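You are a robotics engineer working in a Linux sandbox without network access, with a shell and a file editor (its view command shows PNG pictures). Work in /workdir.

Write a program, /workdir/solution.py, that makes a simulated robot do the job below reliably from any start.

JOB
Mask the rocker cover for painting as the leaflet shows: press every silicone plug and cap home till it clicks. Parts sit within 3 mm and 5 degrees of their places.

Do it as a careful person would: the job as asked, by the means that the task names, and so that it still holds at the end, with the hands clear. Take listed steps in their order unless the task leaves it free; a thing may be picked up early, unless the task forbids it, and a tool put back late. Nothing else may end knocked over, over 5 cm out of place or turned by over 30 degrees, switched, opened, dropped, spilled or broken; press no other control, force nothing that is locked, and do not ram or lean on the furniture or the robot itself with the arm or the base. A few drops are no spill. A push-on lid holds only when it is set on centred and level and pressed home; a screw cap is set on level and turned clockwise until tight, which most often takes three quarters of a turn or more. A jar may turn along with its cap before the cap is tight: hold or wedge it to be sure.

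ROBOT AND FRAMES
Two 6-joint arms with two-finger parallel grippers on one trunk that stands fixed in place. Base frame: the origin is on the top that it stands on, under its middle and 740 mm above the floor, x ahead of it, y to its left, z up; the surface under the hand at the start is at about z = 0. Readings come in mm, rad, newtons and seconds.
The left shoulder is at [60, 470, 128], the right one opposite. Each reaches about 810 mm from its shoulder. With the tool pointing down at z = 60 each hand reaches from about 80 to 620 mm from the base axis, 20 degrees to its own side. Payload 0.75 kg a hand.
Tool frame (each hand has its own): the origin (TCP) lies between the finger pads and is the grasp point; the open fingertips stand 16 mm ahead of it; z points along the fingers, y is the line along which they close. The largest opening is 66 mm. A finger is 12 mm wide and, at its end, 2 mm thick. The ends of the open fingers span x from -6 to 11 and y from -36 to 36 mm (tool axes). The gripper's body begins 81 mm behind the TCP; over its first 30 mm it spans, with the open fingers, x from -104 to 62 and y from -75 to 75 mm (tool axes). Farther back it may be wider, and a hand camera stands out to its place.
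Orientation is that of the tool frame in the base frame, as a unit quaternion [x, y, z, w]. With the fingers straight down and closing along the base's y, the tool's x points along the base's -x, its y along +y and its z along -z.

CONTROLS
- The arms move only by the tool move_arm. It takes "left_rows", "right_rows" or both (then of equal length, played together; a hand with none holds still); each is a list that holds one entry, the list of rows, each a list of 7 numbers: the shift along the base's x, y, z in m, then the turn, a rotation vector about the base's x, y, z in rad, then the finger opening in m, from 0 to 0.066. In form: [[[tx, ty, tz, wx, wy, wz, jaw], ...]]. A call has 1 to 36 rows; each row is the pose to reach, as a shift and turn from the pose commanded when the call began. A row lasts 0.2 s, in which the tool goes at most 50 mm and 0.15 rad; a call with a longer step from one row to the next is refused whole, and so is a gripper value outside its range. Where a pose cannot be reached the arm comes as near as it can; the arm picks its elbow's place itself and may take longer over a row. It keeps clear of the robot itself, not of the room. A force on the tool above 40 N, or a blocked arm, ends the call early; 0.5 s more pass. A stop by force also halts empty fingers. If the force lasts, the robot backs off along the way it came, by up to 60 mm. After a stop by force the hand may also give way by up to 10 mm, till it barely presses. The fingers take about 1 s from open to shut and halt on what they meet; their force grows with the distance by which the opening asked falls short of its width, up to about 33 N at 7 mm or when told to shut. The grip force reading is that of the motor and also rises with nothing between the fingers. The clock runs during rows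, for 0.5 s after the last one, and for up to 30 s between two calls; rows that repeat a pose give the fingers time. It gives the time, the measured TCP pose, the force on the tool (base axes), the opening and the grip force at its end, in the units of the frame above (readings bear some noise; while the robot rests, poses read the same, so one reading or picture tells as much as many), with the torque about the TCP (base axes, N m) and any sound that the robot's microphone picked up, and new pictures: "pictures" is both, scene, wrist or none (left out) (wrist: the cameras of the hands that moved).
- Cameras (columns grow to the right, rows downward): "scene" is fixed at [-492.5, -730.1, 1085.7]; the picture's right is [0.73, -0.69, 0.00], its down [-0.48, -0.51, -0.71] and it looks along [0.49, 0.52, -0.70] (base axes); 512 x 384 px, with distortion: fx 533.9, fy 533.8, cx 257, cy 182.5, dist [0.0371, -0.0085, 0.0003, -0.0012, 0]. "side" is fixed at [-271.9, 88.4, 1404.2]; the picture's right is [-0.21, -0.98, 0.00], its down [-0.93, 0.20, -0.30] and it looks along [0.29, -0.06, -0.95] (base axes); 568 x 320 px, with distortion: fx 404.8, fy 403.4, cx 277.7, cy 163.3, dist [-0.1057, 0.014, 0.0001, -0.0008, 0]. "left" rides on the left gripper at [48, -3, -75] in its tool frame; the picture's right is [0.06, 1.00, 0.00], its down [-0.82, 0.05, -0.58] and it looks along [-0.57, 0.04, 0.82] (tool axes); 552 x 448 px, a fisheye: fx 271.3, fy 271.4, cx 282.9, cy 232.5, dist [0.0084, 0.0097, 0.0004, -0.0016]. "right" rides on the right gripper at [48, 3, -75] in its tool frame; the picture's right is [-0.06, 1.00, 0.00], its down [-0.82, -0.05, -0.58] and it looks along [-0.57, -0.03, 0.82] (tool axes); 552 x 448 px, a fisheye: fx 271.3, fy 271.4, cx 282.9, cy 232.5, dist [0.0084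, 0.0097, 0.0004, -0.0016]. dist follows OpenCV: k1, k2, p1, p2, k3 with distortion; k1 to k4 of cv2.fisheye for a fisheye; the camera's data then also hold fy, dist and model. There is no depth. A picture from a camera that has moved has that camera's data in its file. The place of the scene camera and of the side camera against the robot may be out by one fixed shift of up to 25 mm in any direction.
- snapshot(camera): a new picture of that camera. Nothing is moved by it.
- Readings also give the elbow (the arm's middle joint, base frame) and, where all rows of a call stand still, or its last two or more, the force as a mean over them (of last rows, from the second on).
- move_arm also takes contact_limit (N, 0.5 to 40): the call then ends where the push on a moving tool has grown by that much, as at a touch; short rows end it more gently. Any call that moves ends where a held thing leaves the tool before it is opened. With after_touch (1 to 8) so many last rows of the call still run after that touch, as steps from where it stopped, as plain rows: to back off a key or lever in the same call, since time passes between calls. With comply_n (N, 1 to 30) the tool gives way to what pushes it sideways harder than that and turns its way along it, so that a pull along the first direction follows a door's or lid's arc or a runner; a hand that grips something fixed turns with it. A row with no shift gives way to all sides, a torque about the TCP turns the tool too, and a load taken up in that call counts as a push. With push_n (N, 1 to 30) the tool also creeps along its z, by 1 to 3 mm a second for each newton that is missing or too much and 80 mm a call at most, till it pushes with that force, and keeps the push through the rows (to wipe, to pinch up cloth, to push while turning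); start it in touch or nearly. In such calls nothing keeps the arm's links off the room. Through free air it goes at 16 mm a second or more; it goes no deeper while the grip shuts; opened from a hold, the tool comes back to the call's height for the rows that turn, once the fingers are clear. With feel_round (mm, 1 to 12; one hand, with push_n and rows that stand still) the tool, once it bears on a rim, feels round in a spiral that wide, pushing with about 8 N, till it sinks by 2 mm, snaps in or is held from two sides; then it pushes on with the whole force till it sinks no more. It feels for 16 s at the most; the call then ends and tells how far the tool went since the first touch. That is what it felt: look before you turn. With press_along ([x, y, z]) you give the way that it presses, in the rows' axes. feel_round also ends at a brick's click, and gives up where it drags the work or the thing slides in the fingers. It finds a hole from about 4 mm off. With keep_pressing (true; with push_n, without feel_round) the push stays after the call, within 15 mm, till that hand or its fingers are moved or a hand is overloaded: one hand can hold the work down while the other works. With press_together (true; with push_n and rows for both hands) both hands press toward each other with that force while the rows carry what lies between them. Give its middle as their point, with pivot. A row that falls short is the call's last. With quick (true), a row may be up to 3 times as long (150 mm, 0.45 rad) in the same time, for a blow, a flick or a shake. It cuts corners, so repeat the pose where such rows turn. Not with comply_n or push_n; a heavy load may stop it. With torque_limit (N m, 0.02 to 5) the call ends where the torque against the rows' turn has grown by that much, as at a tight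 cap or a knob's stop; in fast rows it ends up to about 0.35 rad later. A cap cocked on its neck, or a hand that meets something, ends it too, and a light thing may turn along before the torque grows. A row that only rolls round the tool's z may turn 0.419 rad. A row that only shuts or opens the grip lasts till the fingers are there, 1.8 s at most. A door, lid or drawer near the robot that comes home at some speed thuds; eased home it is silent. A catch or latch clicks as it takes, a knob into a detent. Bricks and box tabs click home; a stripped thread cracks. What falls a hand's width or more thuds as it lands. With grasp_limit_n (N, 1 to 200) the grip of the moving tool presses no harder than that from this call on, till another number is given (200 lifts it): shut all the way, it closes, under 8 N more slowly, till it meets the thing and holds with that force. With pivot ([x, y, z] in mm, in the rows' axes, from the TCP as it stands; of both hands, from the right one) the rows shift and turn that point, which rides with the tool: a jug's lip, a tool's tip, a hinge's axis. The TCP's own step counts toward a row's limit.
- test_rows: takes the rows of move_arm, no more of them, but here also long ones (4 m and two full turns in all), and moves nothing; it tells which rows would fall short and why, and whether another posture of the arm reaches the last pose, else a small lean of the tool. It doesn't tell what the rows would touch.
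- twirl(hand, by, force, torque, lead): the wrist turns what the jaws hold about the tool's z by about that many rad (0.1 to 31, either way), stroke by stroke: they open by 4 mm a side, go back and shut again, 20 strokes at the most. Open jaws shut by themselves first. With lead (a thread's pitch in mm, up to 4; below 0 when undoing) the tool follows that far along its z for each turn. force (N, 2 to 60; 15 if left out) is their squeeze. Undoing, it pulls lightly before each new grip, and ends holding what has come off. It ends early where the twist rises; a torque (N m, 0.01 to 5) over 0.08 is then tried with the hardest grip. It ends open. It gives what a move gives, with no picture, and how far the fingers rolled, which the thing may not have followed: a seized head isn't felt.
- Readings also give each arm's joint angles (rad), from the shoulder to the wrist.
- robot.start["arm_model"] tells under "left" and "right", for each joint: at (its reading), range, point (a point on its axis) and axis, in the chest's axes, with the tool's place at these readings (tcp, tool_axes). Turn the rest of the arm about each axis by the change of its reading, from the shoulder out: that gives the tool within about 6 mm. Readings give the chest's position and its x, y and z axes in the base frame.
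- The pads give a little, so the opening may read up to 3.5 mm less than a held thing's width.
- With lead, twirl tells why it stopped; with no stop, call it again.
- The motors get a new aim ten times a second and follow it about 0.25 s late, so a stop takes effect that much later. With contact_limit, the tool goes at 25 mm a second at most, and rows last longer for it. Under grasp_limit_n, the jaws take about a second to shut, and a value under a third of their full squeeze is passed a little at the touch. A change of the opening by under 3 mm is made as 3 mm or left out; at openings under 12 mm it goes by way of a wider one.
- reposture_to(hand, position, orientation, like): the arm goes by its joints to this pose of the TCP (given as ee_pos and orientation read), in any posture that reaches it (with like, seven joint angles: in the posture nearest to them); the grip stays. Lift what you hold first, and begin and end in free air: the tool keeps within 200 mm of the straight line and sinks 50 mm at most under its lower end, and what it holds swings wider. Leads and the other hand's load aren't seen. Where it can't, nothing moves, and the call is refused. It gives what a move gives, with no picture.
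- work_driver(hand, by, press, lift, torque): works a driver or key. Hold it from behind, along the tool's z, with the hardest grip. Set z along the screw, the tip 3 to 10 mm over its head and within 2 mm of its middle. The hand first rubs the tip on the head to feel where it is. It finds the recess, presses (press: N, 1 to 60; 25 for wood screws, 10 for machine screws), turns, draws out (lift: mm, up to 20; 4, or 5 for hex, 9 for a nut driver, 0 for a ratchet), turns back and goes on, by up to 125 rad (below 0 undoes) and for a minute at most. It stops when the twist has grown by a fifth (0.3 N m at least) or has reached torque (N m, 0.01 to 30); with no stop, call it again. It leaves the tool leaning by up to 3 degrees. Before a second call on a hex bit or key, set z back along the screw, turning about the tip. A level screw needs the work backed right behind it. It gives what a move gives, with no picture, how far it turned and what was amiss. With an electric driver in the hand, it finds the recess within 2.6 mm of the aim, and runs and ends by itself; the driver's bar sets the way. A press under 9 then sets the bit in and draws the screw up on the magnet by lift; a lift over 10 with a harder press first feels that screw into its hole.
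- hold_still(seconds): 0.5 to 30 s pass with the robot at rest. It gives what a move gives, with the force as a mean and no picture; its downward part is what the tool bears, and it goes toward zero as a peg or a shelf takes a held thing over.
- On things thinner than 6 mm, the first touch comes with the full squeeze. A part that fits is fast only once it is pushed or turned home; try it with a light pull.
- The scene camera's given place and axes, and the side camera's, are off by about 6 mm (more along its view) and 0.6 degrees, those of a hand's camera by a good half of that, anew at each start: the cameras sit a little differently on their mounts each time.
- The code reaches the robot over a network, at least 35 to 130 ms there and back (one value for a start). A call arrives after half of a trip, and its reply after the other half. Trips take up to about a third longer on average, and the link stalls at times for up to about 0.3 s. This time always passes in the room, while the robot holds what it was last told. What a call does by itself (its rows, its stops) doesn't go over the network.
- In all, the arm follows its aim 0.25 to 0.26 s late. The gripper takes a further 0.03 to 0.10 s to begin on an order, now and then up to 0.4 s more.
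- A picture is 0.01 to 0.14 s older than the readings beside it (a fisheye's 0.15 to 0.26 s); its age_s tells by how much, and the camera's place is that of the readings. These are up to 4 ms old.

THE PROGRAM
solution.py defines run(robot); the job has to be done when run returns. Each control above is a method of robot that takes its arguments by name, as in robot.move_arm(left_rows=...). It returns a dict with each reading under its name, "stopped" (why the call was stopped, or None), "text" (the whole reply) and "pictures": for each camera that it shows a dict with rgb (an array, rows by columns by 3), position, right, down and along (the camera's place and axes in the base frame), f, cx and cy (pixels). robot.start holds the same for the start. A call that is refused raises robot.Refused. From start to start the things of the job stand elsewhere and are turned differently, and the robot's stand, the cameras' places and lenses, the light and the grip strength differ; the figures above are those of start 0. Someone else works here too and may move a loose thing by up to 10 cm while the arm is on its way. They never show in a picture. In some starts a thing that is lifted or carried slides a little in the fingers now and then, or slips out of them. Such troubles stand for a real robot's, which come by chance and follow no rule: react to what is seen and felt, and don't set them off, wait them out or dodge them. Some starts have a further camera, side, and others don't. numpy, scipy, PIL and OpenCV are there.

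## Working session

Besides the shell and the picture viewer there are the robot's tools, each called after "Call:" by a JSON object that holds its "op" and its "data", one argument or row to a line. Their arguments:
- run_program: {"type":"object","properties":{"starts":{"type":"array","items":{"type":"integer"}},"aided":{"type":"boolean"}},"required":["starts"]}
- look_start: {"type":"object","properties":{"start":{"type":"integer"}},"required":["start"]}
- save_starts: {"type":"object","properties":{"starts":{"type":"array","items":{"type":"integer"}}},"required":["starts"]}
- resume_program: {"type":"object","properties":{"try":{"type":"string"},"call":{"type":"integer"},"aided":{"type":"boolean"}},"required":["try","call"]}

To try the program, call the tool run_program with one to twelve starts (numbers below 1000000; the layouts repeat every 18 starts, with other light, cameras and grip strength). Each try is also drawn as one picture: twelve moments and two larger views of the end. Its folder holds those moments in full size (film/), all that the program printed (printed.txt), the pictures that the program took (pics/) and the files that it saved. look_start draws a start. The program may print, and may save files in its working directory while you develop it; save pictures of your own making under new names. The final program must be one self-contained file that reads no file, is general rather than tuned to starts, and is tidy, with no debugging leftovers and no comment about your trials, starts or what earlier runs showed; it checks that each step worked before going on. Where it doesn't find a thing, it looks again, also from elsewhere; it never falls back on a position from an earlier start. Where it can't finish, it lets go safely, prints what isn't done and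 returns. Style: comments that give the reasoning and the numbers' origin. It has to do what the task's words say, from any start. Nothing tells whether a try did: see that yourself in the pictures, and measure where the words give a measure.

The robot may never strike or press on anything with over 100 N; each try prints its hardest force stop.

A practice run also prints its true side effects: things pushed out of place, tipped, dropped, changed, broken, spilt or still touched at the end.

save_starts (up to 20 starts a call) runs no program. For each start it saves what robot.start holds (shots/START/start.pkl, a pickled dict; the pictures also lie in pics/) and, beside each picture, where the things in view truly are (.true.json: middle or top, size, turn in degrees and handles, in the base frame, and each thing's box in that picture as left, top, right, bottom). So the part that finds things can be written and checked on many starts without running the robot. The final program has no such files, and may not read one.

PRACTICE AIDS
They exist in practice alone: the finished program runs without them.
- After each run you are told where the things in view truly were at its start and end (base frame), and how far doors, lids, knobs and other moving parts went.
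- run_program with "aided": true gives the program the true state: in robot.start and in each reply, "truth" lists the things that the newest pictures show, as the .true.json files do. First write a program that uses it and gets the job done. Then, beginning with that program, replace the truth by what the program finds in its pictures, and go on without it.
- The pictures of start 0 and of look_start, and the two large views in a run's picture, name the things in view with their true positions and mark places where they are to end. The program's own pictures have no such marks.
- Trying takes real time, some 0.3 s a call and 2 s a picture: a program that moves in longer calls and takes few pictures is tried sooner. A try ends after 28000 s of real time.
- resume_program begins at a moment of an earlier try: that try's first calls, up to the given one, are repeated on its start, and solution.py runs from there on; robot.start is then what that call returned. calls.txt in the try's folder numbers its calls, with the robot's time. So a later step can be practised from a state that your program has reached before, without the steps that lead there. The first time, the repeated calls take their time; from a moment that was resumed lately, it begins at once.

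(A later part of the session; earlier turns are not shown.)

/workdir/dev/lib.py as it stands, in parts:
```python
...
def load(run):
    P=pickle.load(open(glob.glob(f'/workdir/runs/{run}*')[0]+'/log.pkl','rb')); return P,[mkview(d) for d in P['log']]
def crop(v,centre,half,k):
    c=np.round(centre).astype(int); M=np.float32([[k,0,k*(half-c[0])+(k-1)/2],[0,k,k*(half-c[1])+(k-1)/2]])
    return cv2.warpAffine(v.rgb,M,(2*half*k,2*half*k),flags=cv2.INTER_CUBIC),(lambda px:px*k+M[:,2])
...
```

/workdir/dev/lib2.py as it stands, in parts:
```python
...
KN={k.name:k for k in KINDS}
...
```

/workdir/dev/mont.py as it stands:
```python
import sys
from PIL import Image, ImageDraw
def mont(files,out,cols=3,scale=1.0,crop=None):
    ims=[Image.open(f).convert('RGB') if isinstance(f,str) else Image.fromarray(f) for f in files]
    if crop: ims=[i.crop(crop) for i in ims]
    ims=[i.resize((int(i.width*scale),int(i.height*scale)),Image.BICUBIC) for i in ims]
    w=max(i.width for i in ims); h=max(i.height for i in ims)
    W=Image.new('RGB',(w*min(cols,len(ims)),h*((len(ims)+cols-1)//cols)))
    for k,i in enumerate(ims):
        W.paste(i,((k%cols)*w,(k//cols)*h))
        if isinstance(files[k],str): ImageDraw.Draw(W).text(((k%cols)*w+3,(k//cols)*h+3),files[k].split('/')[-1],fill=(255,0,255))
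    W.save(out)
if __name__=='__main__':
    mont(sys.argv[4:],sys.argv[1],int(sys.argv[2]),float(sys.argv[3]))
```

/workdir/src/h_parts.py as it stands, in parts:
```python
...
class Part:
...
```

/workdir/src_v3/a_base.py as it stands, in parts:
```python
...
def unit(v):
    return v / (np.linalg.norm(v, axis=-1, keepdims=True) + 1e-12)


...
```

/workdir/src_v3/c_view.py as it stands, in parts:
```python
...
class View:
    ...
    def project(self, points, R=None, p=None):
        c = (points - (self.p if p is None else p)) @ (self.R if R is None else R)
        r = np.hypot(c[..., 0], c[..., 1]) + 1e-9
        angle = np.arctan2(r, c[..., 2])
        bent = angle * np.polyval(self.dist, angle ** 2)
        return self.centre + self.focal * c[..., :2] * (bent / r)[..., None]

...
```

```bash
cd /workdir; cat dev/ev.sh dev/notes.sh; ls runs 2>/dev/null | tail -5; ls -d */ | tail -20; dev/notes.sh 032_start56 170 | awk '/PICK ora/{c++} c>=1' | grep -v -e 'miss' -e 'boards' -e costs | head -150
```

```text
#!/bin/bash
/workdir/dev/notes.sh $1 ${2:-150} | grep -E "PICK|CLICK|give over|FALLEN|Trying|!!|search|^ +cover|Traceback|lay |TEST|Giving|Not done|Error|File|^stock" | sed -E 's/^ +//; s/; the commanded pose is now the measured one//; s/ (well|thread|filler|stub|stud) (plug|cap)//' | awk '/^CLICK/{printf " => ok"; next} {printf "\n%s",$0}'; echo
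#!/bin/bash
# compact view of a run's notes
cat /workdir/runs/$1*/notes.txt | grep -v -E "^(chest|right_|left_|left joints|right joints|th:)" | sed -E 's/, /,/g; s/np.float64//g' | awk '/^ +miss/{sub(/^ +miss /,""); printf "%s ", $1; m=1; next} /^ +F /{sub(/^ +/,""); printf "%s | ", $0; m=1; next} {if(m) print ""; m=0; print}' | cut -c1-${2:-260}
032_start61
032_start62
032_start63
032_start64
032_start70
dev/
pics/
runs/
shots/
src/
src_v1/
src_v2/
src_v3/
start0/
v/
PICK ora t838 v94 cost 0.3 [4.8,-318.2,21.2] az0.00 -> (48,-85) r - lean -45 sup 0.85 d [-1.1,-0.0,-0.7] str 0
[0.2,-0.0,-0.5] [1.3,0.6,-0.0] [0.2,0.3,0.9] 
    jaw 14.7 27.2
    over right 0.0 2.49 [ 45.81 152.  ] 1.41
  held v95 [(120,192),(52,122)] sup [0.26 0.46] tip [1.8,-2.5,52.1] tilt [1.1,1.1] chg [0.4,-1.7,-0.4] [-0.5,0.0]
[-0.4,-0.5,-0.4] [-0.1,0.6,-0.3] 
  held v97 [(118,197),(59,119)] sup [0.51 0.56] tip [-0.3,-0.2,23.7] tilt [0.6,-0.0] chg [-0.3,0.4,-0.1] [0.6,-0.0]
F -1 [-0.7,-0.8,10.2] [2.6,1.9,-1.2] 17.6   | F 0 [-0.1,-0.3,0.4] [-7.9,-9.6,3.2] 17.3   | F 7 [-0.6,-0.7,-0.5] [-2.9,-3.1,16.8] 17.3  SNAP | 
    CLICK orange stub cap [ 48 -85]
PICK ora t899 v99 cost 3.9 [-123.0,-308.3,9.2] az-0.00 -> (48,-130) r r lean 15 sup 0.87 d [0.2,-0.4,-0.2] str 0
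[1.6,1.1,0.3] [-0.2,0.5,0.0] [-0.6,-0.6,0.3] 
    jaw 14.7 27.2
    lay right 0.01 0.39 [ 195.56 -392.59    9.17] [ 0.88 -0.47  0.  ]
PICK ora t960 v103 cost 0.4 [195.5,-393.2,9.2] az0.00 -> (48,-130) r - lean -40 sup 0.84 d [-0.2,0.5,-1.5] str 0
[2.0,0.2,-0.2] [0.7,-0.3,0.1] [0.1,-0.2,-0.0] 
    jaw 14.1 27.2
    over right 0.0 2.48 [ 54.25 112.  ] 2.09
  held v104 [(81,145),(36,61)] sup [0.32 0.62] tip [2.2,-0.1,71.4] tilt [1.6,-0.5] chg [0.2,0.9,-0.2] [-0.0,-0.4]
[0.8,0.9,-1.0] [0.3,-1.4,-2.6] [0.5,2.2,1.3] [0.1,-0.3,-0.2] 
  held v106 [(73,112),(39,61)] sup [0.36 0.49] tip [0.7,0.1,23.8] tilt [-0.0,-0.4] chg [0.8,-0.1,0.1] [0.0,-0.4]
F -1 [1.6,3.3,18.5] [3.7,0.8,6.5] 16.6   | 
  held v108 [(68,108),(39,59)] sup [0.43 0.51] tip [0.9,0.6,22.4] tilt [-0.3,1.0] chg [-1.1,-1.9,1.4] [-0.2,1.4]
[-1.0,-0.2,-0.4] [-1.0,-0.2,-0.4] [1.6,0.1,-1.2] [-0.2,0.3,-0.3] 
  held v110 [(65,109),(36,58)] sup [0.32 0.48] tip [-0.3,-0.2,23.9] tilt [-0.4,1.6] chg [-0.5,0.1,0.2] [-0.3,0.3]
F -1 [0.2,2.9,18.7] [3.6,1.9,4.8] 16.6   | 
  held v112 [(67,109),(35,58)] sup [0.3  0.48] tip [0.1,1.3,24.9] tilt [-0.5,1.9] chg [0.9,-0.5,1.6] [-0.3,0.4]
[-0.6,-1.6,-3.3] [0.2,0.2,0.7] 
  held v114 [(64,104),(32,57)] sup [0.46 0.47] tip [0.2,-0.6,21.7] tilt [-0.5,1.0] chg [0.4,-0.5,-1.0] [-0.6,1.2]
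F -1 [0.1,2.2,16.9] [-0.1,-0.3,5.7] 16.6   | 
  held v116 [(66,100),(33,58)] sup [0.5 0.5] tip [-0.8,-0.2,21.7] tilt [-0.1,1.2] chg [0.1,-1.1,2.2] [-0.1,-0.1]
F -1 [0.5,2.2,19.0] [0.2,-1.5,5.6] 16.6   | 
  held v118 [(71,111),(36,58)] sup [0.51 0.36] tip [1.6,2.6,24.7] tilt [-0.4,1.3] chg [0.1,0.7,0.4] [0.0,0.1]
[-0.5,-1.9,-0.2] [0.3,1.1,-0.4] [0.6,0.5,-1.3] [-0.2,-0.1,-1.5] 
  held v120 [(67,105),(37,59)] sup [0.48 0.44] tip [0.3,-0.1,25.6] tilt [-0.4,0.6] chg [0.1,-0.1,0.6] [-0.2,-0.3]
F -1 [0.5,2.4,18.4] [2.1,0.8,6.2] 16.6   | 
  held v122 [(64,102),(34,58)] sup [0.5  0.29] tip [0.1,0.5,24.0] tilt [-0.2,0.8] chg [0.0,-0.3,1.6] [0.1,0.1]
F -1 [1.2,2.7,18.9] [-2.8,-0.4,4.8] 16.6   | 
  held v124 [(70,104),(34,58)] sup [0.49 0.4 ] tip [1.5,1.5,24.9] tilt [-0.4,0.6] chg [0.6,-0.4,1.6] [-0.2,-0.3]
[-1.4,-1.1,-1.0] [-0.4,-0.2,-0.5] 
  held v126 [(66,100),(33,57)] sup [0.51 0.43] tip [0.1,-0.3,21.2] tilt [-0.6,0.4] chg [-0.3,-0.6,-2.8] [-0.1,-0.4]
F -1 [-0.1,1.9,19.0] [-1.6,-1.2,5.5] 16.6   | 
    over right 0.03 2.03 [ 56.35 144.  ] 1.67
  held v128 [(99,160),(55,93)] sup [0.66 0.53] tip [-0.8,-0.2,71.9] tilt [0.8,0.1] chg [-1.1,-0.2,1.8] [-0.1,0.5]
[-1.1,-0.3,-1.0] [0.1,0.5,-1.9] [0.4,0.4,0.2] 
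  held v130 [(79,115),(53,92)] sup [0.61 0.44] tip [-0.5,0.3,23.5] tilt [1.2,0.4] chg [-0.1,0.7,0.1] [0.2,0.3]
F -1 [-1.0,2.4,19.8] [4.5,1.1,7.6] 16.6   | 
  held v132 [(82,120),(53,92)] sup [0.59 0.49] tip [-1.3,1.5,24.4] tilt [1.6,0.8] chg [0.7,-0.1,1.0] [0.0,0.3]
[0.0,-0.6,0.4] [0.3,-0.4,0.6] 
  held v134 [(77,116),(58,92)] sup [0.57 0.47] tip [0.1,-0.1,22.8] tilt [-0.3,0.0] chg [0.3,-0.5,-0.1] [-0.1,-0.1]
F -1 [0.2,1.0,19.8] [3.2,1.2,8.6] 16.6   | 
  held v136 [(80,119),(57,92)] sup [0.63 0.5 ] tip [0.1,-0.4,24.9] tilt [-0.2,0.5] chg [-0.4,0.0,0.2] [0.1,0.3]
F -1 [-0.2,1.5,20.3] [1.5,-1.9,8.9] 16.6   | 
  held v138 [(77,120),(53,92)] sup [0.58 0.51] tip [0.6,1.2,24.5] tilt [-0.1,0.8] chg [-0.0,-0.1,-0.4] [0.0,0.2]
[-0.4,-0.4,-1.4] 
  held v140 [(82,122),(52,92)] sup [0.55 0.53] tip [0.5,0.7,25.2] tilt [-0.3,0.9] chg [0.1,0.3,0.3] [-0.1,0.1]
F -1 [-1.0,1.8,20.2] [6.8,0.1,10.7] 16.6   | 
  held v142 [(84,117),(52,92)] sup [0.61 0.43] tip [-2.2,0.6,23.3] tilt [0.0,0.9] chg [-0.7,0.0,-0.2] [0.1,-0.2]
[1.0,-0.3,-0.6] [-1.0,-1.6,-0.1] [0.7,0.7,-0.2] [0.4,0.9,-0.2] 
  held v144 [(82,117),(53,92)] sup [0.57 0.49] tip [1.1,0.1,24.0] tilt [-0.3,0.8] chg [0.6,-0.2,0.2] [0.1,-0.2]
F -1 [1.0,1.4,20.1] [-5.3,-4.6,6.4] 16.6   | 
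  held v146 [(83,125),(55,92)] sup [0.57 0.46] tip [1.4,0.8,24.8] tilt [-0.5,0.8] chg [-0.3,-0.1,-0.6] [-0.0,-0.0]
[-0.4,-0.1,0.3] 
  held v148 [(78,117),(54,92)] sup [0.56 0.49] tip [0.5,0.6,23.9] tilt [-0.3,0.7] chg [0.1,0.5,0.7] [0.2,-0.1]
F -1 [0.1,2.4,20.8] [0.2,-0.9,8.5] 16.6   | 
  held v150 [(82,124),(52,92)] sup [0.58 0.5 ] tip [-0.4,1.5,25.1] tilt [-0.2,1.1] chg [-0.3,-0.1,0.1] [0.1,0.1]
[0.8,-0.9,-0.9] [0.3,-0.4,-0.8] 
    over right 0.05 2.36 [56.61 88.  ] 2.34
  held v152 [(62,114),(43,72)] sup [0.58 0.61] tip [0.2,-1.7,81.3] tilt [-1.7,0.3] chg [-0.7,-0.8,-1.3] [-0.7,-0.7]
[2.1,0.6,-1.0] [0.2,-0.1,0.9] 
  held v154 [(47,73),(41,72)] sup [0.44 0.48] tip [0.8,-1.4,23.6] tilt [-0.9,-0.2] chg [1.0,-1.5,0.9] [-0.9,-0.0]
[0.2,-0.0,-0.1] 
  held v156 [(48,74),(40,71)] sup [0.47 0.4 ] tip [0.0,-0.2,23.1] tilt [-1.4,-0.2] chg [0.2,-0.2,-0.5] [-0.4,-0.1]
F -1 [1.3,2.1,19.3] [1.0,-0.3,4.0] 16.6   | 
  held v158 [(47,74),(41,71)] sup [0.43 0.44] tip [0.4,1.2,22.8] tilt [-1.5,-0.0] chg [-0.3,0.2,0.2] [-0.4,-0.0]
[0.6,-0.2,-0.2] [-0.5,-0.3,-0.4] 
  held v160 [(48,74),(41,71)] sup [0.33 0.39] tip [0.5,-0.5,23.7] tilt [-0.5,0.1] chg [0.0,-0.8,-0.2] [-0.5,0.2]
F -1 [2.3,2.6,20.4] [-2.2,0.6,4.3] 16.6   | 
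  held v162 [(45,74),(38,69)] sup [0.55 0.48] tip [2.3,2.7,21.9] tilt [-0.4,-0.1] chg [-0.1,1.7,-1.9] [-0.1,-0.3]
[-1.9,-2.1,-3.1] [2.2,1.0,1.5] [0.5,0.2,-0.1] 
  held v164 [(41,71),(42,71)] sup [0.47 0.44] tip [0.0,-0.6,23.6] tilt [-0.8,-0.3] chg [0.5,-0.4,-0.0] [-0.2,-0.2]
F -1 [2.1,2.9,19.3] [-1.2,-0.4,3.9] 16.6   | 
  held v166 [(45,72),(41,69)] sup [0.52 0.5 ] tip [2.6,1.6,22.8] tilt [-0.9,0.1] chg [-0.8,-0.3,0.4] [-0.4,0.0]
[-1.2,-2.2,-3.6] [1.1,2.2,2.0] [0.4,-0.2,-0.4] 
  held v168 [(46,73),(39,71)] sup [0.49 0.42] tip [-0.1,-0.3,23.7] tilt [-0.8,-0.2] chg [0.3,-0.5,-0.2] [-0.0,-0.2]
F -1 [2.0,2.9,19.5] [-2.2,1.2,4.7] 16.6   | 
  held v170 [(47,74),(39,68)] sup [0.32 0.41] tip [1.4,1.7,24.1] tilt [-1.2,0.1] chg [-0.3,-0.6,0.9] [-0.2,0.1]
[-0.3,-1.7,-1.5] [-1.4,0.4,1.3] [-0.3,-0.5,0.2] 
  held v172 [(43,74),(43,69)] sup [0.46 0.52] tip [0.3,0.2,23.4] tilt [-1.6,0.4] chg [0.0,-0.3,0.0] [-0.4,0.1]
F -1 [0.1,1.8,20.2] [1.5,1.2,5.5] 16.6   | 
  held v174 [(48,74),(44,70)] sup [0.43 0.37] tip [-1.6,-0.6,23.5] tilt [-1.0,0.2] chg [0.8,0.4,0.7] [0.2,-0.1]
[0.5,-0.1,-1.3] 
    lay right 0.01 0.83 [ 150.2  -405.19    9.17] [-0.18 -0.98  0.  ]
PICK ora t1273 v179 cost 0.8 [149.9,-402.1,9.2] az0.00 -> (48,-130) r - lean 55 sup 0.91 d [-0.4,-1.3,-2.0] str 0
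[1.6,-0.7,0.6] [0.4,-0.0,1.1] [-0.0,-0.1,0.2] 
    jaw 14.4 27.2
    over right 0.0 2.56 [-35.87 296.  ] 1.95
  held v180 [(53,90),(36,71)] sup [0.43 0.51] tip [2.2,-4.9,65.2] tilt [1.2,1.2] chg [0.0,-1.2,-1.2] [0.3,-0.5]
[0.0,-0.6,-0.3] [-0.0,-0.5,-0.2] 
  held v182 [(59,95),(32,71)] sup [0.41 0.33] tip [-0.1,1.0,22.3] tilt [-0.3,0.5] chg [-0.2,0.5,-1.5] [-0.2,0.5]
[-0.0,0.7,1.4] [0.9,0.2,1.3] [-0.2,-0.6,0.7] [0.3,-0.1,1.3] 
  held v184 [(59,93),(33,71)] sup [0.43 0.39] tip [0.5,0.4,23.5] tilt [-0.2,0.5] chg [0.8,0.3,1.3] [-0.0,-0.0]
F -1 [0.4,2.2,17.0] [2.2,2.0,5.9] 16.6   | 
  held v186 [(56,86),(31,71)] sup [0.48 0.5 ] tip [0.4,-1.6,24.1] tilt [-0.7,2.4] chg [0.1,-1.8,3.3] [-0.6,1.5]
[-0.7,-1.3,-1.6] [-0.6,-0.8,-1.3] [0.5,0.3,-1.0] 
  held v188 [(61,98),(34,71)] sup [0.5  0.47] tip [-1.2,-0.5,23.5] tilt [-0.3,1.5] chg [-0.7,-0.2,-1.0] [-0.3,1.2]
[-0.1,0.9,0.4] [0.1,0.6,-0.2] 
  held v190 [(70,105),(35,71)] sup [0.53 0.53] tip [-0.3,-0.6,24.4] tilt [0.2,0.0] chg [-0.2,-0.0,0.7] [0.1,0.1]
F -1 [-0.2,3.1,16.3] [4.2,2.0,6.7] 17.0   | 
  held v192 [(68,105),(36,71)] sup [0.38 0.37] tip [-0.1,1.5,23.0] tilt [-0.2,1.0] chg [0.9,-0.8,3.6] [-0.6,1.0]
[-0.6,-1.1,0.1] [-0.1,-0.6,0.6] 
  held v194 [(65,103),(33,71)] sup [0.41 0.44] tip [0.5,0.3,24.0] tilt [-1.2,1.7] chg [0.5,-0.3,1.2] [-1.1,0.7]
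F -1 [0.4,1.6,18.9] [0.1,0.5,4.7] 16.6   | 
  held v196 [(66,103),(32,70)] sup [0.42 0.52] tip [-0.2,-0.7,25.3] tilt [-1.2,2.1] chg [0.2,-0.5,1.8] [0.1,0.2]
F -1 [0.9,2.7,19.0] [3.8,2.7,7.4] 16.6   | 
  held v198 [(70,104),(30,69)] sup [0.38 0.54] tip [0.6,1.2,25.1] tilt [-1.6,2.9] chg [-0.3,-0.6,1.1] [-0.2,0.6]
[-0.2,-2.3,-2.8] [1.3,1.7,1.4] [-1.3,-0.6,-1.4] [-0.4,0.2,-1.2] 
  held v200 [(72,111),(30,69)] sup [0.37 0.52] tip [0.5,-0.2,24.9] tilt [0.0,0.5] chg [0.1,0.0,0.2] [0.0,0.5]
F -1 [-0.5,3.3,19.6] [0.4,-0.8,9.7] 16.6   | 
  held v202 [(69,114),(30,70)] sup [0.43 0.5 ] tip [-0.2,1.8,23.2] tilt [-1.2,2.8] chg [0.1,-0.7,0.8] [-1.2,2.1]
[1.7,-0.8,-1.2] [-0.8,-0.5,-0.6] [-0.6,0.1,-0.2] 
    over right 0.47 2.13 [-44.59 320.  ] 1.74
  held v204 [(93,152),(49,74)] sup [0.45 0.48] tip [0.2,0.3,79.4] tilt [-0.4,0.6] chg [0.2,-0.3,-0.4] [-0.9,0.8]
[1.2,-0.1,-1.1] [-0.3,0.5,0.0] 
  held v206 [(89,141),(47,73)] sup [0.47 0.56] tip [0.4,-0.2,23.8] tilt [-0.9,0.6] chg [0.1,0.2,0.3] [-0.2,-0.0]
F -1 [-0.0,2.5,19.6] [0.5,-1.8,8.3] 17.0   | 
  held v208 [(91,141),(48,73)] sup [0.48 0.54] tip [0.9,1.8,24.4] tilt [-2.3,1.7] chg [0.4,-0.3,1.8] [-1.4,1.0]
[-0.1,-1.0,-2.3] [0.8,0.9,0.4] [-0.4,0.1,0.8] 
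  held v210 [(94,150),(50,72)] sup [0.5  0.54] tip [1.0,-0.1,22.8] tilt [-0.8,0.6] chg [0.6,-0.0,0.0] [-0.5,0.6]
[-1.1,0.0,-0.1] [0.1,-0.4,-1.3] 
  held v212 [(93,155),(47,72)] sup [0.51 0.53] tip [-0.6,0.3,23.8] tilt [-0.7,0.8] chg [-0.5,-0.0,-1.0] [-0.3,0.4]
F -1 [-0.7,2.1,18.9] [3.9,2.7,8.5] 17.0   | 
  held v214 [(93,151),(48,72)] sup [0.66 0.52] tip [-0.3,0.5,24.2] tilt [-3.1,2.3] chg [1.0,-0.5,2.4] [-2.5,1.3]
[0.5,-0.1,-2.6] [-0.1,-0.5,0.8] 
  held v216 [(99,168),(46,71)] sup [0.62 0.45] tip [0.5,0.0,22.1] tilt [-0.4,0.5] chg [0.4,-0.5,-0.6] [-0.3,0.7]
F -1 [0.1,2.2,19.1] [0.6,-0.1,6.0] 17.0   | 
  held v218 [(102,169),(48,73)] sup [0.65 0.47] tip [1.0,0.4,25.0] tilt [-0.9,2.1] chg [0.8,-0.5,2.6] [-0.6,1.5]
F -1 [1.5,2.5,20.0] [0.9,-0.2,6.1] 17.3   | 
  held v220 [(104,170),(49,73)] sup [0.62 0.39] tip [2.5,2.0,26.0] tilt [-0.4,3.7] chg [0.8,-1.1,1.3] [0.5,1.6]
[0.4,-0.9,-2.2] [0.1,0.7,0.5] [-0.9,-0.4,0.5] [-0.5,0.2,-0.6] 
  held v222 [(102,169),(47,72)] sup [0.64 0.47] tip [0.8,-0.4,23.2] tilt [-1.7,-0.2] chg [0.2,-0.2,-0.8] [-2.0,0.1]
F -1 [-1.2,2.4,16.7] [3.8,1.7,5.1] 17.0   | 
  held v224 [(109,175),(46,72)] sup [0.7  0.41] tip [-0.2,-0.1,26.5] tilt [-1.1,0.7] chg [1.9,-1.5,5.4] [0.4,1.2]
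F -1 [-0.0,1.2,15.5] [0.2,-0.4,3.9] 14.7   | F 0 [-0.9,1.9,5.3] [-0.5,-1.7,18.1] 12.5   | F 7 [-1.2,1.7,4.3] [-3.9,-0.8,29.6] 12.5   | F 13 [-0.8,1.9,4.9] [-2.6,0.7,37.6]
  !! stopped in row 2 (right hand): the force on the tool passed its limit at 47 N (the readings are from after the stop); the commanded pose is now the measured one []
F 19 [-1.1,1.8,5.1] [-4.2,-2.5,1.6] 12.5 stopped in row 2 (right hand): the force on the tool passed its limit at 47 N (the readings are from after the stop); the command
    NOCLICK orange stub cap [  48 -130]
PICK ora t1523 v229 cost 0.1 [48.9,-129.5,80.5] az1.00 -> (48,-130) r - lean 15 sup 0.78 d [0.7,-1.0,0.8] str 0
[1.9,1.5,-3.1] [-2.4,0.3,3.0] [1.3,-0.3,0.9] [-0.0,0.2,0.7] [0.7,0.4,-1.6] 
    jaw 17.0 27.2
    over right 0.0 1.71 [ 15.53 344.  ] 1.69
```

```bash
cd /workdir; dev/notes.sh 032_start56 200 | grep -n -E "^ +end|PICK ora|CLICK|lay " ; cat src/h_parts.py
```

```text
7:    lay left 0.02 0.22 [145.09 421.1   16.14] [0.75 0.64 0.15]
21:    CLICK yellow filler plug [-44 120]
34:    CLICK red well plug [0 0]
45:    CLICK red well plug [  0 -80]
58:    CLICK red well plug [ 0 80]
69:    CLICK blue thread plug [ -48 -120]
84:    CLICK blue thread plug [-48  40]
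90:    lay left 0.03 0.42 [216.26 357.08   5.77] [0.39 0.91 0.14]
102:    CLICK blue thread plug [   0 -132]
108:    lay left 0.04 0.43 [161.43 384.61   5.77] [-0.37  0.92  0.14]
122:    CLICK blue thread plug [-48 -40]
123:  end ora v92 sup 0.80 sign 1 facing 0.75 dark 0.60 uneven 0.04
124:  end ora v93 sup 0.80 sign -1 facing 0.54 dark 0.36 uneven 0.23
126:PICK ora t838 v94 cost 0.3 [4.8,-318.2,21.2] az0.00 -> (48,-85) r - lean -45 sup 0.85 d [-1.1,-0.0,-0.7] str 0
135:    CLICK orange stub cap [ 48 -85]
137:PICK ora t899 v99 cost 3.9 [-123.0,-308.3,9.2] az-0.00 -> (48,-130) r r lean 15 sup 0.87 d [0.2,-0.4,-0.2] str 0
141:    lay right 0.01 0.39 [ 195.56 -392.59    9.17] [ 0.88 -0.47  0.  ]
144:PICK ora t960 v103 cost 0.4 [195.5,-393.2,9.2] az0.00 -> (48,-130) r - lean -40 sup 0.84 d [-0.2,0.5,-1.5] str 0
223:    lay right 0.01 0.83 [ 150.2  -405.19    9.17] [-0.18 -0.98  0.  ]
226:PICK ora t1273 v179 cost 0.8 [149.9,-402.1,9.2] az0.00 -> (48,-130) r - lean 55 sup 0.91 d [-0.4,-1.3,-2.0] str 0
280:    NOCLICK orange stub cap [  48 -130]
283:PICK ora t1523 v229 cost 0.1 [48.9,-129.5,80.5] az1.00 -> (48,-130) r - lean 15 sup 0.78 d [0.7,-1.0,0.8] str 0
312:    lay right 1.55 1.67 [ 115.74 -391.67   14.3 ] [0.25 0.83 0.49]
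315:PICK ora t1664 v257 cost 1.0 [117.4,-384.2,9.2] az0.00 -> (48,-130) r - lean -45 sup 0.83 d [-0.7,-0.4,-1.1] str 0
386:    NOCLICK orange stub cap [  48 -130]
388:  end ora v323 sup 0.86 sign -1 facing 1.00 dark 0.31 uneven 0.11
390:PICK ora t1948 v324 cost 0.1 [50.9,-131.1,80.0] az1.00 -> (48,-130) r - lean 15 sup 0.76 d [-0.4,0.8,1.2] str 0
419:    lay right 1.38 1.5 [  20.32 -390.29   13.98] [0.71 0.55 0.44]
421:  end ora v352 sup 0.87 sign 1 facing 0.63 dark 0.58 uneven 0.03
423:PICK ora t2094 v353 cost 3.1 [22.4,-380.5,9.2] az0.00 -> (48,-130) r r lean 10 sup 0.92 d [0.4,0.5,-0.2] str 0
427:    lay right 0.1 1.18 [ 154.94 -404.97    9.17] [-0.99  0.14  0.  ]
430:PICK ora t2143 v357 cost 1.1 [155.5,-405.0,9.2] az0.00 -> (48,-130) r - lean -45 sup 0.92 d [-0.1,0.2,-1.2] str 0
439:    CLICK orange stub cap [  48 -130]
440:  end gre v362 sup 0.83 sign -1 facing 0.86 dark 0.15 uneven 0.63
441:  end gre v363 sup 0.88 sign -1 facing 0.86 dark 0.13 uneven 0.76
442:  end gre v364 sup 0.83 sign 1 facing 0.92 dark 0.52 uneven 0.08
443:  end gre v365 sup 0.77 sign -1 facing 0.73 dark 0.13 uneven 0.45
458:    CLICK green stud cap [ 50 122]
464:    lay right 0.06 1.22 [  52.71 -415.56    5.95] [0.85 0.53 0.  ]
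480:    CLICK green stud cap [48 45]
486:    lay right 0.0 1.16 [  83.56 -403.34    5.95] [0.5  0.86 0.  ]
508:    CLICK green stud cap [  4 134]
514:    lay right 0.04 1.19 [  98.27 -397.28    5.95] [0.5  0.86 0.  ]
530:    CLICK green stud cap [ 48 -35]
# ---------------------------------------------------------------------------
# The plugs and caps: found by colour, and measured by their outlines
# ---------------------------------------------------------------------------
@dataclass(eq=False)
class Part:
    kind: Kind
    centre: np.ndarray
    axis: np.ndarray               # from the tip to the top; UP once it is seated
    support: float = 0.0           # the share of its outline that the pictures bore out
    failures: int = 0              # how often it could not be taken
    relaid: int = 0                # how often it was laid down again
    tries: int = 0                 # how often it was brought to a place
    tamps: int = 0                 # how often it was pushed on with the fingertips
    end_seen: bool = False         # whether a close look has told a cap's open end

    def at(self, height):
        """The point on its axis this far from the tip."""
        return self.centre + (height - self.kind.length / 2) * self.axis

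    def outline(self):
        kind = self.kind
        ring = circle((0, 0, 0), 1.008, 20)[:, :2] @ np.array(across(self.axis))
        profile = ((0, kind.r_tip), (kind.length - kind.chamfer, kind.r_top), (kind.length, kind.r_top - kind.chamfer))
        return np.concatenate([self.at(height) + radius * ring for height, radius in profile])

    def distance(self, points):
        """Roughly how far points lie outside it."""
        along = (points - self.centre) @ self.axis
        aside = np.linalg.norm(points - self.centre - along[..., None] * self.axis, axis=-1)
        radius = np.interp(along / self.kind.length, (-0.5, 0.5), (self.kind.r_tip, self.kind.r_top))
        return np.maximum(np.abs(along) - self.kind.length / 2, aside - radius)

    def moved(self, R, p):
        return replace(self, centre=R @ self.centre + p, axis=R @ self.axis)


def at_rest(part, ground, angle=0.07, height=2.5):
    """Pictures leave a part's tilt and height open by a few degrees and a millimetre.  If
    it is that near to standing or lying on level ground, then that is what it does."""
    kind, rise = part.kind, np.arcsin(np.clip(part.axis[2], -1, 1))
    for rest in (np.pi / 2, -np.pi / 2, np.arctan2(kind.r_top - kind.r_tip, kind.length)):
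        if abs(rise - rest) < angle:
            part = replace(part, axis=np.r_[unit(part.axis[:2]) * np.cos(rest), np.sin(rest)])
    above = part.outline()[:, 2].min() - np.median(ground.height(part.outline()))
    return replace(part, centre=part.centre - above * UP) if abs(above) < height else part


def silhouette(outline, eye):
    """The corners of a convex body's outline as seen from the eye, relative to the eye."""
    local = outline - eye
    ahead = unit(local.mean(0))
    flat = local @ np.array(across(ahead)).T / (local @ ahead)[:, None]
    return local[cv2.convexHull(flat.astype(np.float32), returnPoints=False)[:, 0]]


def outline_errors(part, outline, eye, rays, outward):
    """How far (mm) each ray passes outside the part, the direction in which it does,
    the point of the part that it grazes, and whether the two outlines run alike there."""
    a = silhouette(outline, eye)
    b = np.roll(a, -1, 0)
    normals = unit(np.cross(a, b))
    normals *= -np.sign(normals @ (part.centre - eye))[:, None]
    side = (rays @ normals.T).argmax(1)
    a, b, normals = a[side], b[side], normals[side]
    off_a, off_b = (v - rays * (v * rays).sum(1)[:, None] for v in (a, b))
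    t = (off_a * (off_a - off_b)).sum(1) / (((off_a - off_b) ** 2).sum(1) + 1e-9)
    grazed = a + np.clip(t, 0, 1)[:, None] * (b - a)
    errors = (rays * normals).sum(1) * np.linalg.norm(grazed, axis=1)
    return errors, normals, grazed + eye, (outward * normals).sum(1) > 0.75


def fit_part(guess, views, reach=6.0, spread=(20.0, 1.0), steps=8):
    """Moves the guess onto the outlines in the views; `reach` is how far off it may be,
    and `spread` (mm, rad) how firmly it is held to.  Each view may be a little off, too.
    Errors inward count least, as whatever hides a part makes its outline smaller."""
    part = replace(guess)
    size = np.hypot(part.kind.length / 2, part.kind.r_top) + 1.5 * reach
    data = []
    for view in views:
        rays, outward = view.contour(part.kind)
        near = rays @ unit(part.centre - view.p) > np.cos(size / np.linalg.norm(part.centre - view.p))
        data.append((rays[near], outward[near], np.linalg.norm(part.centre - view.p) / view.focal[0]))
    x = np.zeros(6 + 3 * len(views))
    prior = np.linalg.inv(block_diag(np.diag(np.repeat(spread, 3) ** 2), *[view.doubt(part.centre) for view in views]))
    matched = np.zeros(len(views))
    for scale in np.geomspace(reach, 0.4, steps):
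        normal, pull, outline = prior.copy(), prior @ x, part.outline()
        for k, (view, (rays, outward, pixel)) in enumerate(zip(views, data)):
            if len(rays) > 5:
                own = 6 + 3 * k + np.arange(3)
                errors, normals, grazed, alike = outline_errors(part, outline, view.p + x[own], rays, outward)
                width = max(scale, 0.6 * pixel) * np.where(errors < 0, 0.7, 1.0)
                weight = alike / (1 + (errors / width) ** 2) ** 2 / (pixel + 0.5 * scale) ** 2
                jac = np.c_[-normals, np.cross(normals, grazed - part.centre), normals]
                columns = np.r_[np.arange(6), own]
                normal[np.ix_(columns, columns)] += jac.T @ (jac * weight[:, None])
                pull[columns] += jac.T @ (weight * errors)
                matched[k] = (alike * np.exp(-(errors / (0.9 * pixel + 0.2)) ** 2)).sum() * 1.1 * pixel
        normal[3:6, 3:6] += 1e4 * np.outer(part.axis, part.axis)       # its roll is of no account
        step = -np.linalg.solve(normal, pull)
        x += step
        part.centre, part.axis = part.centre + step[:3], turn(step[3:6]) @ part.axis
    part.covariance = np.linalg.inv(normal)[:6, :6]
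    lengths = np.array([visible_outline(part, view) for view in views])
    part.supports = np.minimum(1, matched / (lengths + 8))
    part.support = np.minimum(matched, lengths).sum() / (lengths.sum() + 8)
    return part


def visible_outline(part, view):
    """The length in mm of the part's outline that no finger hides."""
    a = silhouette(part.outline(), view.p)
    b = np.roll(a, -1, 0)
    points = (a + np.array([0.15, 0.5, 0.85])[:, None, None] * (b - a)).reshape(-1, 3)
    shown = view.shows(points + view.p).reshape(3, -1).mean(0)
    return (shown * np.linalg.norm(np.cross(unit(a), b), axis=1)).sum()


def end_in_view(cap, view):
    """Whether the end of a cap that faces the camera is the open one; None if it can't be
    told.  The closed end is an even face; the open one is darker within its rim."""
    sign = np.sign(cap.axis @ (view.p - cap.centre))
    end = cap.centre + sign * cap.kind.length / 2 * cap.axis
    ring = circle((0, 0, 0), cap.kind.r_top, 16)[:, :2] @ np.array(across(cap.axis))
    inner = end + np.concatenate([0.15 * ring, 0.35 * ring, 0.55 * ring])
    if not view.shows(inner).all():
        return None
    channel = np.argmax(cap.kind.tint)
    body = np.zeros_like(view.hidden)
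    view.paint(body, silhouette(cap.outline(), view.p)[::2] + view.p)
    values = view.sample(view.smooth, view.project(inner))[:, channel]
    darkness = np.percentile(values, 25) / np.percentile(view.smooth[body > 0, channel], 60)
    unevenness = values.std() / values.mean()
    LOG_END(cap, view, sign, darkness, unevenness)
    return darkness < 0.22 or unevenness > 0.25


def strangers(view, known, around, radius):
    """The area (mm2) of coloured patches near a point that no known part accounts for."""
    mask = np.zeros_like(view.hidden)
    for part in known:
        if np.linalg.norm(part.centre - around) < radius + 90:
            view.paint(mask, silhouette(part.outline(), view.p)[::2] + view.p)
    mask = (view.colours > 0) & (cv2.dilate(mask, np.ones((13, 13), np.uint8)) == 0)
    rows, cols = np.nonzero(cv2.morphologyEx(mask.astype(np.uint8), cv2.MORPH_OPEN, np.ones((5, 5), np.uint8)))
    near = np.linalg.norm(view.on_plane(np.c_[cols, rows], around[2]) - around, axis=1) < radius
    return near.sum() * (np.linalg.norm(view.p - around) / view.focal[0]) ** 2


def coloured_cells(kind, views, ground, around, radius):
    """Cells of 3 mm, at resting height above the ground, that show this kind's colour
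    in some view; and for each view, whether it speaks for or against each cell.
    It says nothing of a cell behind a finger, another part or the ground."""
    label = KINDS.index(kind) + 1
    cells = [np.array([around + 5 * UP]) / 3]
    for view in views:
        rows, cols = np.nonzero(view.colours[::2, ::2] == label)
        rays = view.rays(2.0 * np.c_[cols, rows])
        rays = rays[rays[:, 2] < -0.2]
        points = view.p + rays * ((np.arange(3, 85, 3.0)[:, None] - view.p[2]) / rays[:, 2])[..., None]
        above = points[..., 2] - ground.height(points)
        near = np.linalg.norm((points - around)[..., :2], axis=-1) < radius
        cells.append(np.round(points[near & (above > 0) & (above < 38)] / 3))
    cells = 3 * np.unique(np.concatenate(cells), axis=0)[:30000]
    colours = np.array([view.sample(view.colours, view.project(cells)) for view in views])
    clear = np.array([view.shows(cells) & in_sight(ground, view.p, cells) for view in views])
    return cells, colours == label, (colours == 0) & clear


def find_parts(kind, views, ground, around, radius, known=()):
    """The parts of one kind, other than the known ones, within `radius` mm of a point."""
    every, votes, against = coloured_cells(kind, views, ground, around, radius)
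    axes = np.r_[circle((0, 0, 0), 1.0, 8), [UP, -UP]]

    def explain(part):
        for view, vote in zip(views, votes):
            mask = np.zeros_like(view.hidden)
            view.paint(mask, silhouette(part.outline(), view.p)[::2] + view.p)
            vote &= view.sample(cv2.dilate(mask, np.ones((7, 7), np.uint8)), view.project(every)) == 0

    parts = []
    for part in known:
        if part.kind is kind:
            explain(part)
    for _ in range(2 * len(kind.places) + 4):
        cells = every[(votes.sum(0) >= 2) & (votes.sum(0) >= 2.3 * against.sum(0))]
        if len(cells) < 12:
            break
        tree = cKDTree(cells)
        densest = cells[tree.query_ball_point(cells, kind.length / 2, return_length=True).argmax()]
        lump = cells[tree.query_ball_point(densest, 0.75 * kind.length)]
        middle = lump.mean(0)
        showing = sorted((v for v in views if v.shows(middle[None])[0]), key=lambda v: np.linalg.norm(v.p - middle))[:6]
        # A lump may be two parts that touch, so its sides are tried as well as its middle.
        spreads, directions = np.linalg.eigh(np.cov(lump.T) if len(lump) > 3 else np.eye(3))
        seeds = [middle] + [middle + s * np.sqrt(spreads[k]) * directions[:, k] for k in (2, 1) for s in (-1, 1)]
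        best = Part(kind, middle, UP)
        for seed in seeds if len(showing) >= 2 else ():
            fits = [fit_part(Part(kind, seed, axis), showing[:4], 8.0) for axis in axes]
            fit = max(fits, key=lambda f: f.support)
            fits = [fit_part(Part(kind, fit.centre, s * fit.axis), showing, 3.0) for s in (1, -1)]
            best = max(fits + [best], key=lambda f: f.support)
            if best.support > 0.68:
                break
        apart = all(part.distance(best.centre) > 0.5 * kind.r_tip for part in [*known, *parts])
        LOG_FIND(best, len(lump), apart)
        if best.support > 0.42 and apart and best.outline()[:, 2].min() > -5:
            parts.append(best)
            explain(best)
        votes[:, np.linalg.norm(every - densest, axis=1) < 0.3 * kind.length] = False
    return parts
```

```bash
cd /workdir; cat dev/lib2.py dev/h2.py dev/h4.py
```

```text
import glob,pickle,sys,time,types
for _f in sorted(glob.glob('/workdir/src/[a-y]_*.py'))+['/workdir/dev/xl.py']: exec(compile(open(_f).read(),_f,'exec'))
from mont import mont
_s=open('/workdir/dev/lib.py').read(); exec(_s[_s.index('def mkview'):_s.index('import time,types')])
KN={k.name:k for k in KINDS}
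RUNS=[f'018_start{s}' for s in (18,20,22,25,27,31,35)]
def offline(run,stock=True):
    P,V=load(run); W=Job(types.SimpleNamespace(start=P['start']))
    for A in W.arms:
        lk=A.linkage; A.calibration.__dict__.update(P['cal'][A.side]); A.calibration.linkage=lk; A.th=lk.angles(*W.home(A))
    for A,v0 in zip(W.arms,(V[1],V[0])): A.gains=white_balance(v0)
    for v in V: v.arm=W.arms[v.side=='right']; v.gains=v.arm.gains; v.contours={}; v.covariance=v.__dict__.get('covariance',CALIBRATED)
    n=max(i for i,v in enumerate(V[:45]) if all(u.side=='right' for u in V[i-9:i+1]) and i>12)+1 if len(V)>45 else len(V)
    W.views=V[:n]; W.corner=make_corner((400,W.arms[0].calibration.shoulder()[1]+110)); W.ev=P.get('ev')
    for b in W.boards: W.locate(b,W.views,(40,40),0.3)
    W.locate(W.leaflet,W.views,(70,150),0.3); W.corner.locate([V[1]],(90,120),0); W.arms[0].wall_y=W.corner.p[1]
    if stock:
        for s,sd in (('left',1),('right',-1)): W.take_stock([v for v in W.views if v.side==s][-7:],np.array([20,sd*300.,15]),300)
    W.surveyed=True
    return W,V
from lib2 import *
W,V=offline(sys.argv[1],False); ims=[]
want=[int(a) for a in sys.argv[2:]]
for e in W.ev:
    if e[0]=='held' and e[1][0] in want:
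        k=KN[e[2]]; fit=Part(k,e[5],e[6])
        for i in e[1]:
            v=V[i]; half=int(36*271/np.linalg.norm(v.p-fit.centre)); z=max(1,round(140/half))
            im,f=crop(v,v.project(fit.centre),half,z); raw=im.copy()
            dots(im,f(v.project(silhouette(fit.outline(),v.p)+v.p)),(255,0,255),1.2)
            dots(im,f(v.project(v.p+100*v.contour(k)[0])),(0,255,255),0.7)
            for c in cv2.findContours(v.hidden,cv2.RETR_LIST,cv2.CHAIN_APPROX_NONE)[0]: dots(im,f(c[::2,0].astype(float)),(255,255,255),0.5)
            ims+= [cv2.resize(raw,(280,280)),cv2.resize(im,(280,280))]
mont(ims,'/workdir/v/a.png',4)
from lib2 import *
W,V=offline(sys.argv[1]); ims=[]
for e in W.ev:
    if e[0]=='pick' and e[1] in [int(a) for a in sys.argv[2:]]:
        v=V[e[1]]; im=v.rgb.copy(); seen=Part(KN[e[2]],e[3],e[4]); raw=im.copy()
        for k in range(1,6):
            for c in cv2.findContours((v.colours==k).astype(np.uint8),cv2.RETR_LIST,cv2.CHAIN_APPROX_NONE)[0]: im[c[:,0,1],c[:,0,0]]=(0,255,255)
        for part in W.loose+[seen]: dots(im,v.project(silhouette(part.outline(),v.p)+v.p),(255,0,255),0.8)
        ims+=[raw,im]
mont(ims,'/workdir/v/a.png',2)
```

```bash
cd /workdir/dev; cat > e1v.py <<'EOF'
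from lib2 import *
ims=[]
for run in sorted(glob.glob('/workdir/runs/0[23]*/log.pkl')):
    r=run.split('/')[-2]
    try: P=pickle.load(open(run,'rb'))
    except Exception as e: continue
    ev=[e for e in P.get('ev',[]) if e[0]=='end']
    if not ev: continue
    P,V=load(r)
    for e in ev:
        v=V[e[1]]; cap=Part(KN[e[2]],e[3],e[4]); end=cap.centre+e[5]*cap.kind.length/2*cap.axis
        half=int(2.0*cap.kind.r_top*271/np.linalg.norm(v.p-end))
        im,f=crop(v,v.project(end),half,3); im=cv2.resize(im,(120,120))
        fac=abs(cap.axis@unit(v.p-cap.centre))
        cv2.putText(im,'%d f%.2f'%(len(ims),fac),(1,10),0,0.38,(255,255,255),1); cv2.putText(im,'d%.2f u%.2f'%(e[6],e[7]),(1,116),0,0.38,(255,255,255),1)
        ims.append(im); print(len(ims)-1,r,e[1],e[2][:3],'%.2f %.2f %.2f'%(fac,e[6],e[7]),end=' | ')
mont(ims,'/workdir/v/a.png',8)
EOF
python3 e1v.py
```

```text
0 020_start22 125 ora 0.73 0.50 0.10 | 1 020_start22 126 ora 0.78 0.51 0.04 | 2 021_start22 29 ora 0.85 0.51 0.08 | 3 021_start22 30 ora 0.88 0.52 0.07 | 4 024_start22 29 ora 0.85 0.52 0.09 | 5 024_start22 30 ora 0.87 0.52 0.06 | 6 024_start22 106 gre 0.90 0.38 0.06 | 7 024_start22 107 gre 0.98 1.03 0.01 | 8 024_start22 108 gre 0.89 0.44 0.05 | 9 024_start22 109 gre 0.77 0.04 0.98 | 10 026_start22 29 gre 0.83 0.07 0.90 | 11 027_start31 28 ora 0.93 0.18 0.47 | 12 027_start31 29 ora 0.83 0.57 0.06 | 13 027_start31 52 gre 0.77 0.02 1.03 | 14 027_start31 53 gre 0.74 0.05 1.17 | 15 027_start31 54 gre 0.70 0.10 0.50 | 16 027_start31 55 gre 0.78 0.34 0.07 | 17 028_start39 116 ora 0.72 0.31 0.27 | 18 028_start39 117 ora 0.88 0.17 0.38 | 19 028_start39 137 gre 0.83 0.16 0.58 | 20 028_start39 143 gre 0.78 0.35 0.33 | 21 028_start39 144 gre 0.74 0.52 0.04 | 22 028_start39 145 gre 0.89 0.16 0.69 | 23 028_start42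 108 ora 0.88 0.62 0.06 | 24 028_start42 109 ora 0.85 0.54 0.06 | 25 028_start42 124 gre 0.83 0.18 0.43 | 26 028_start42 125 gre 0.94 0.08 0.68 | 27 028_start42 126 gre 0.80 0.05 0.72 | 28 028_start42 127 gre 0.96 0.17 0.84 | 29 032_start56 92 ora 0.75 0.60 0.04 | 30 032_start56 93 ora 0.54 0.36 0.23 | 31 032_start56 323 ora 1.00 0.31 0.11 | 32 032_start56 352 ora 0.63 0.58 0.03 | 33 032_start56 362 gre 0.86 0.15 0.63 | 34 032_start56 363 gre 0.86 0.13 0.76 | 35 032_start56 364 gre 0.92 0.52 0.08 | 36 032_start56 365 gre 0.73 0.13 0.45 | 37 032_start63 93 ora 0.79 0.59 0.04 | 38 032_start63 94 ora 0.92 0.89 0.01 | 39 032_start63 111 gre 0.72 0.26 0.32 | 40 032_start63 112 gre 0.78 0.37 0.06 | 41 032_start63 113 gre 0.49 0.20 0.29 | 42 032_start63 114 gre 0.87 0.49 0.04 | 
```

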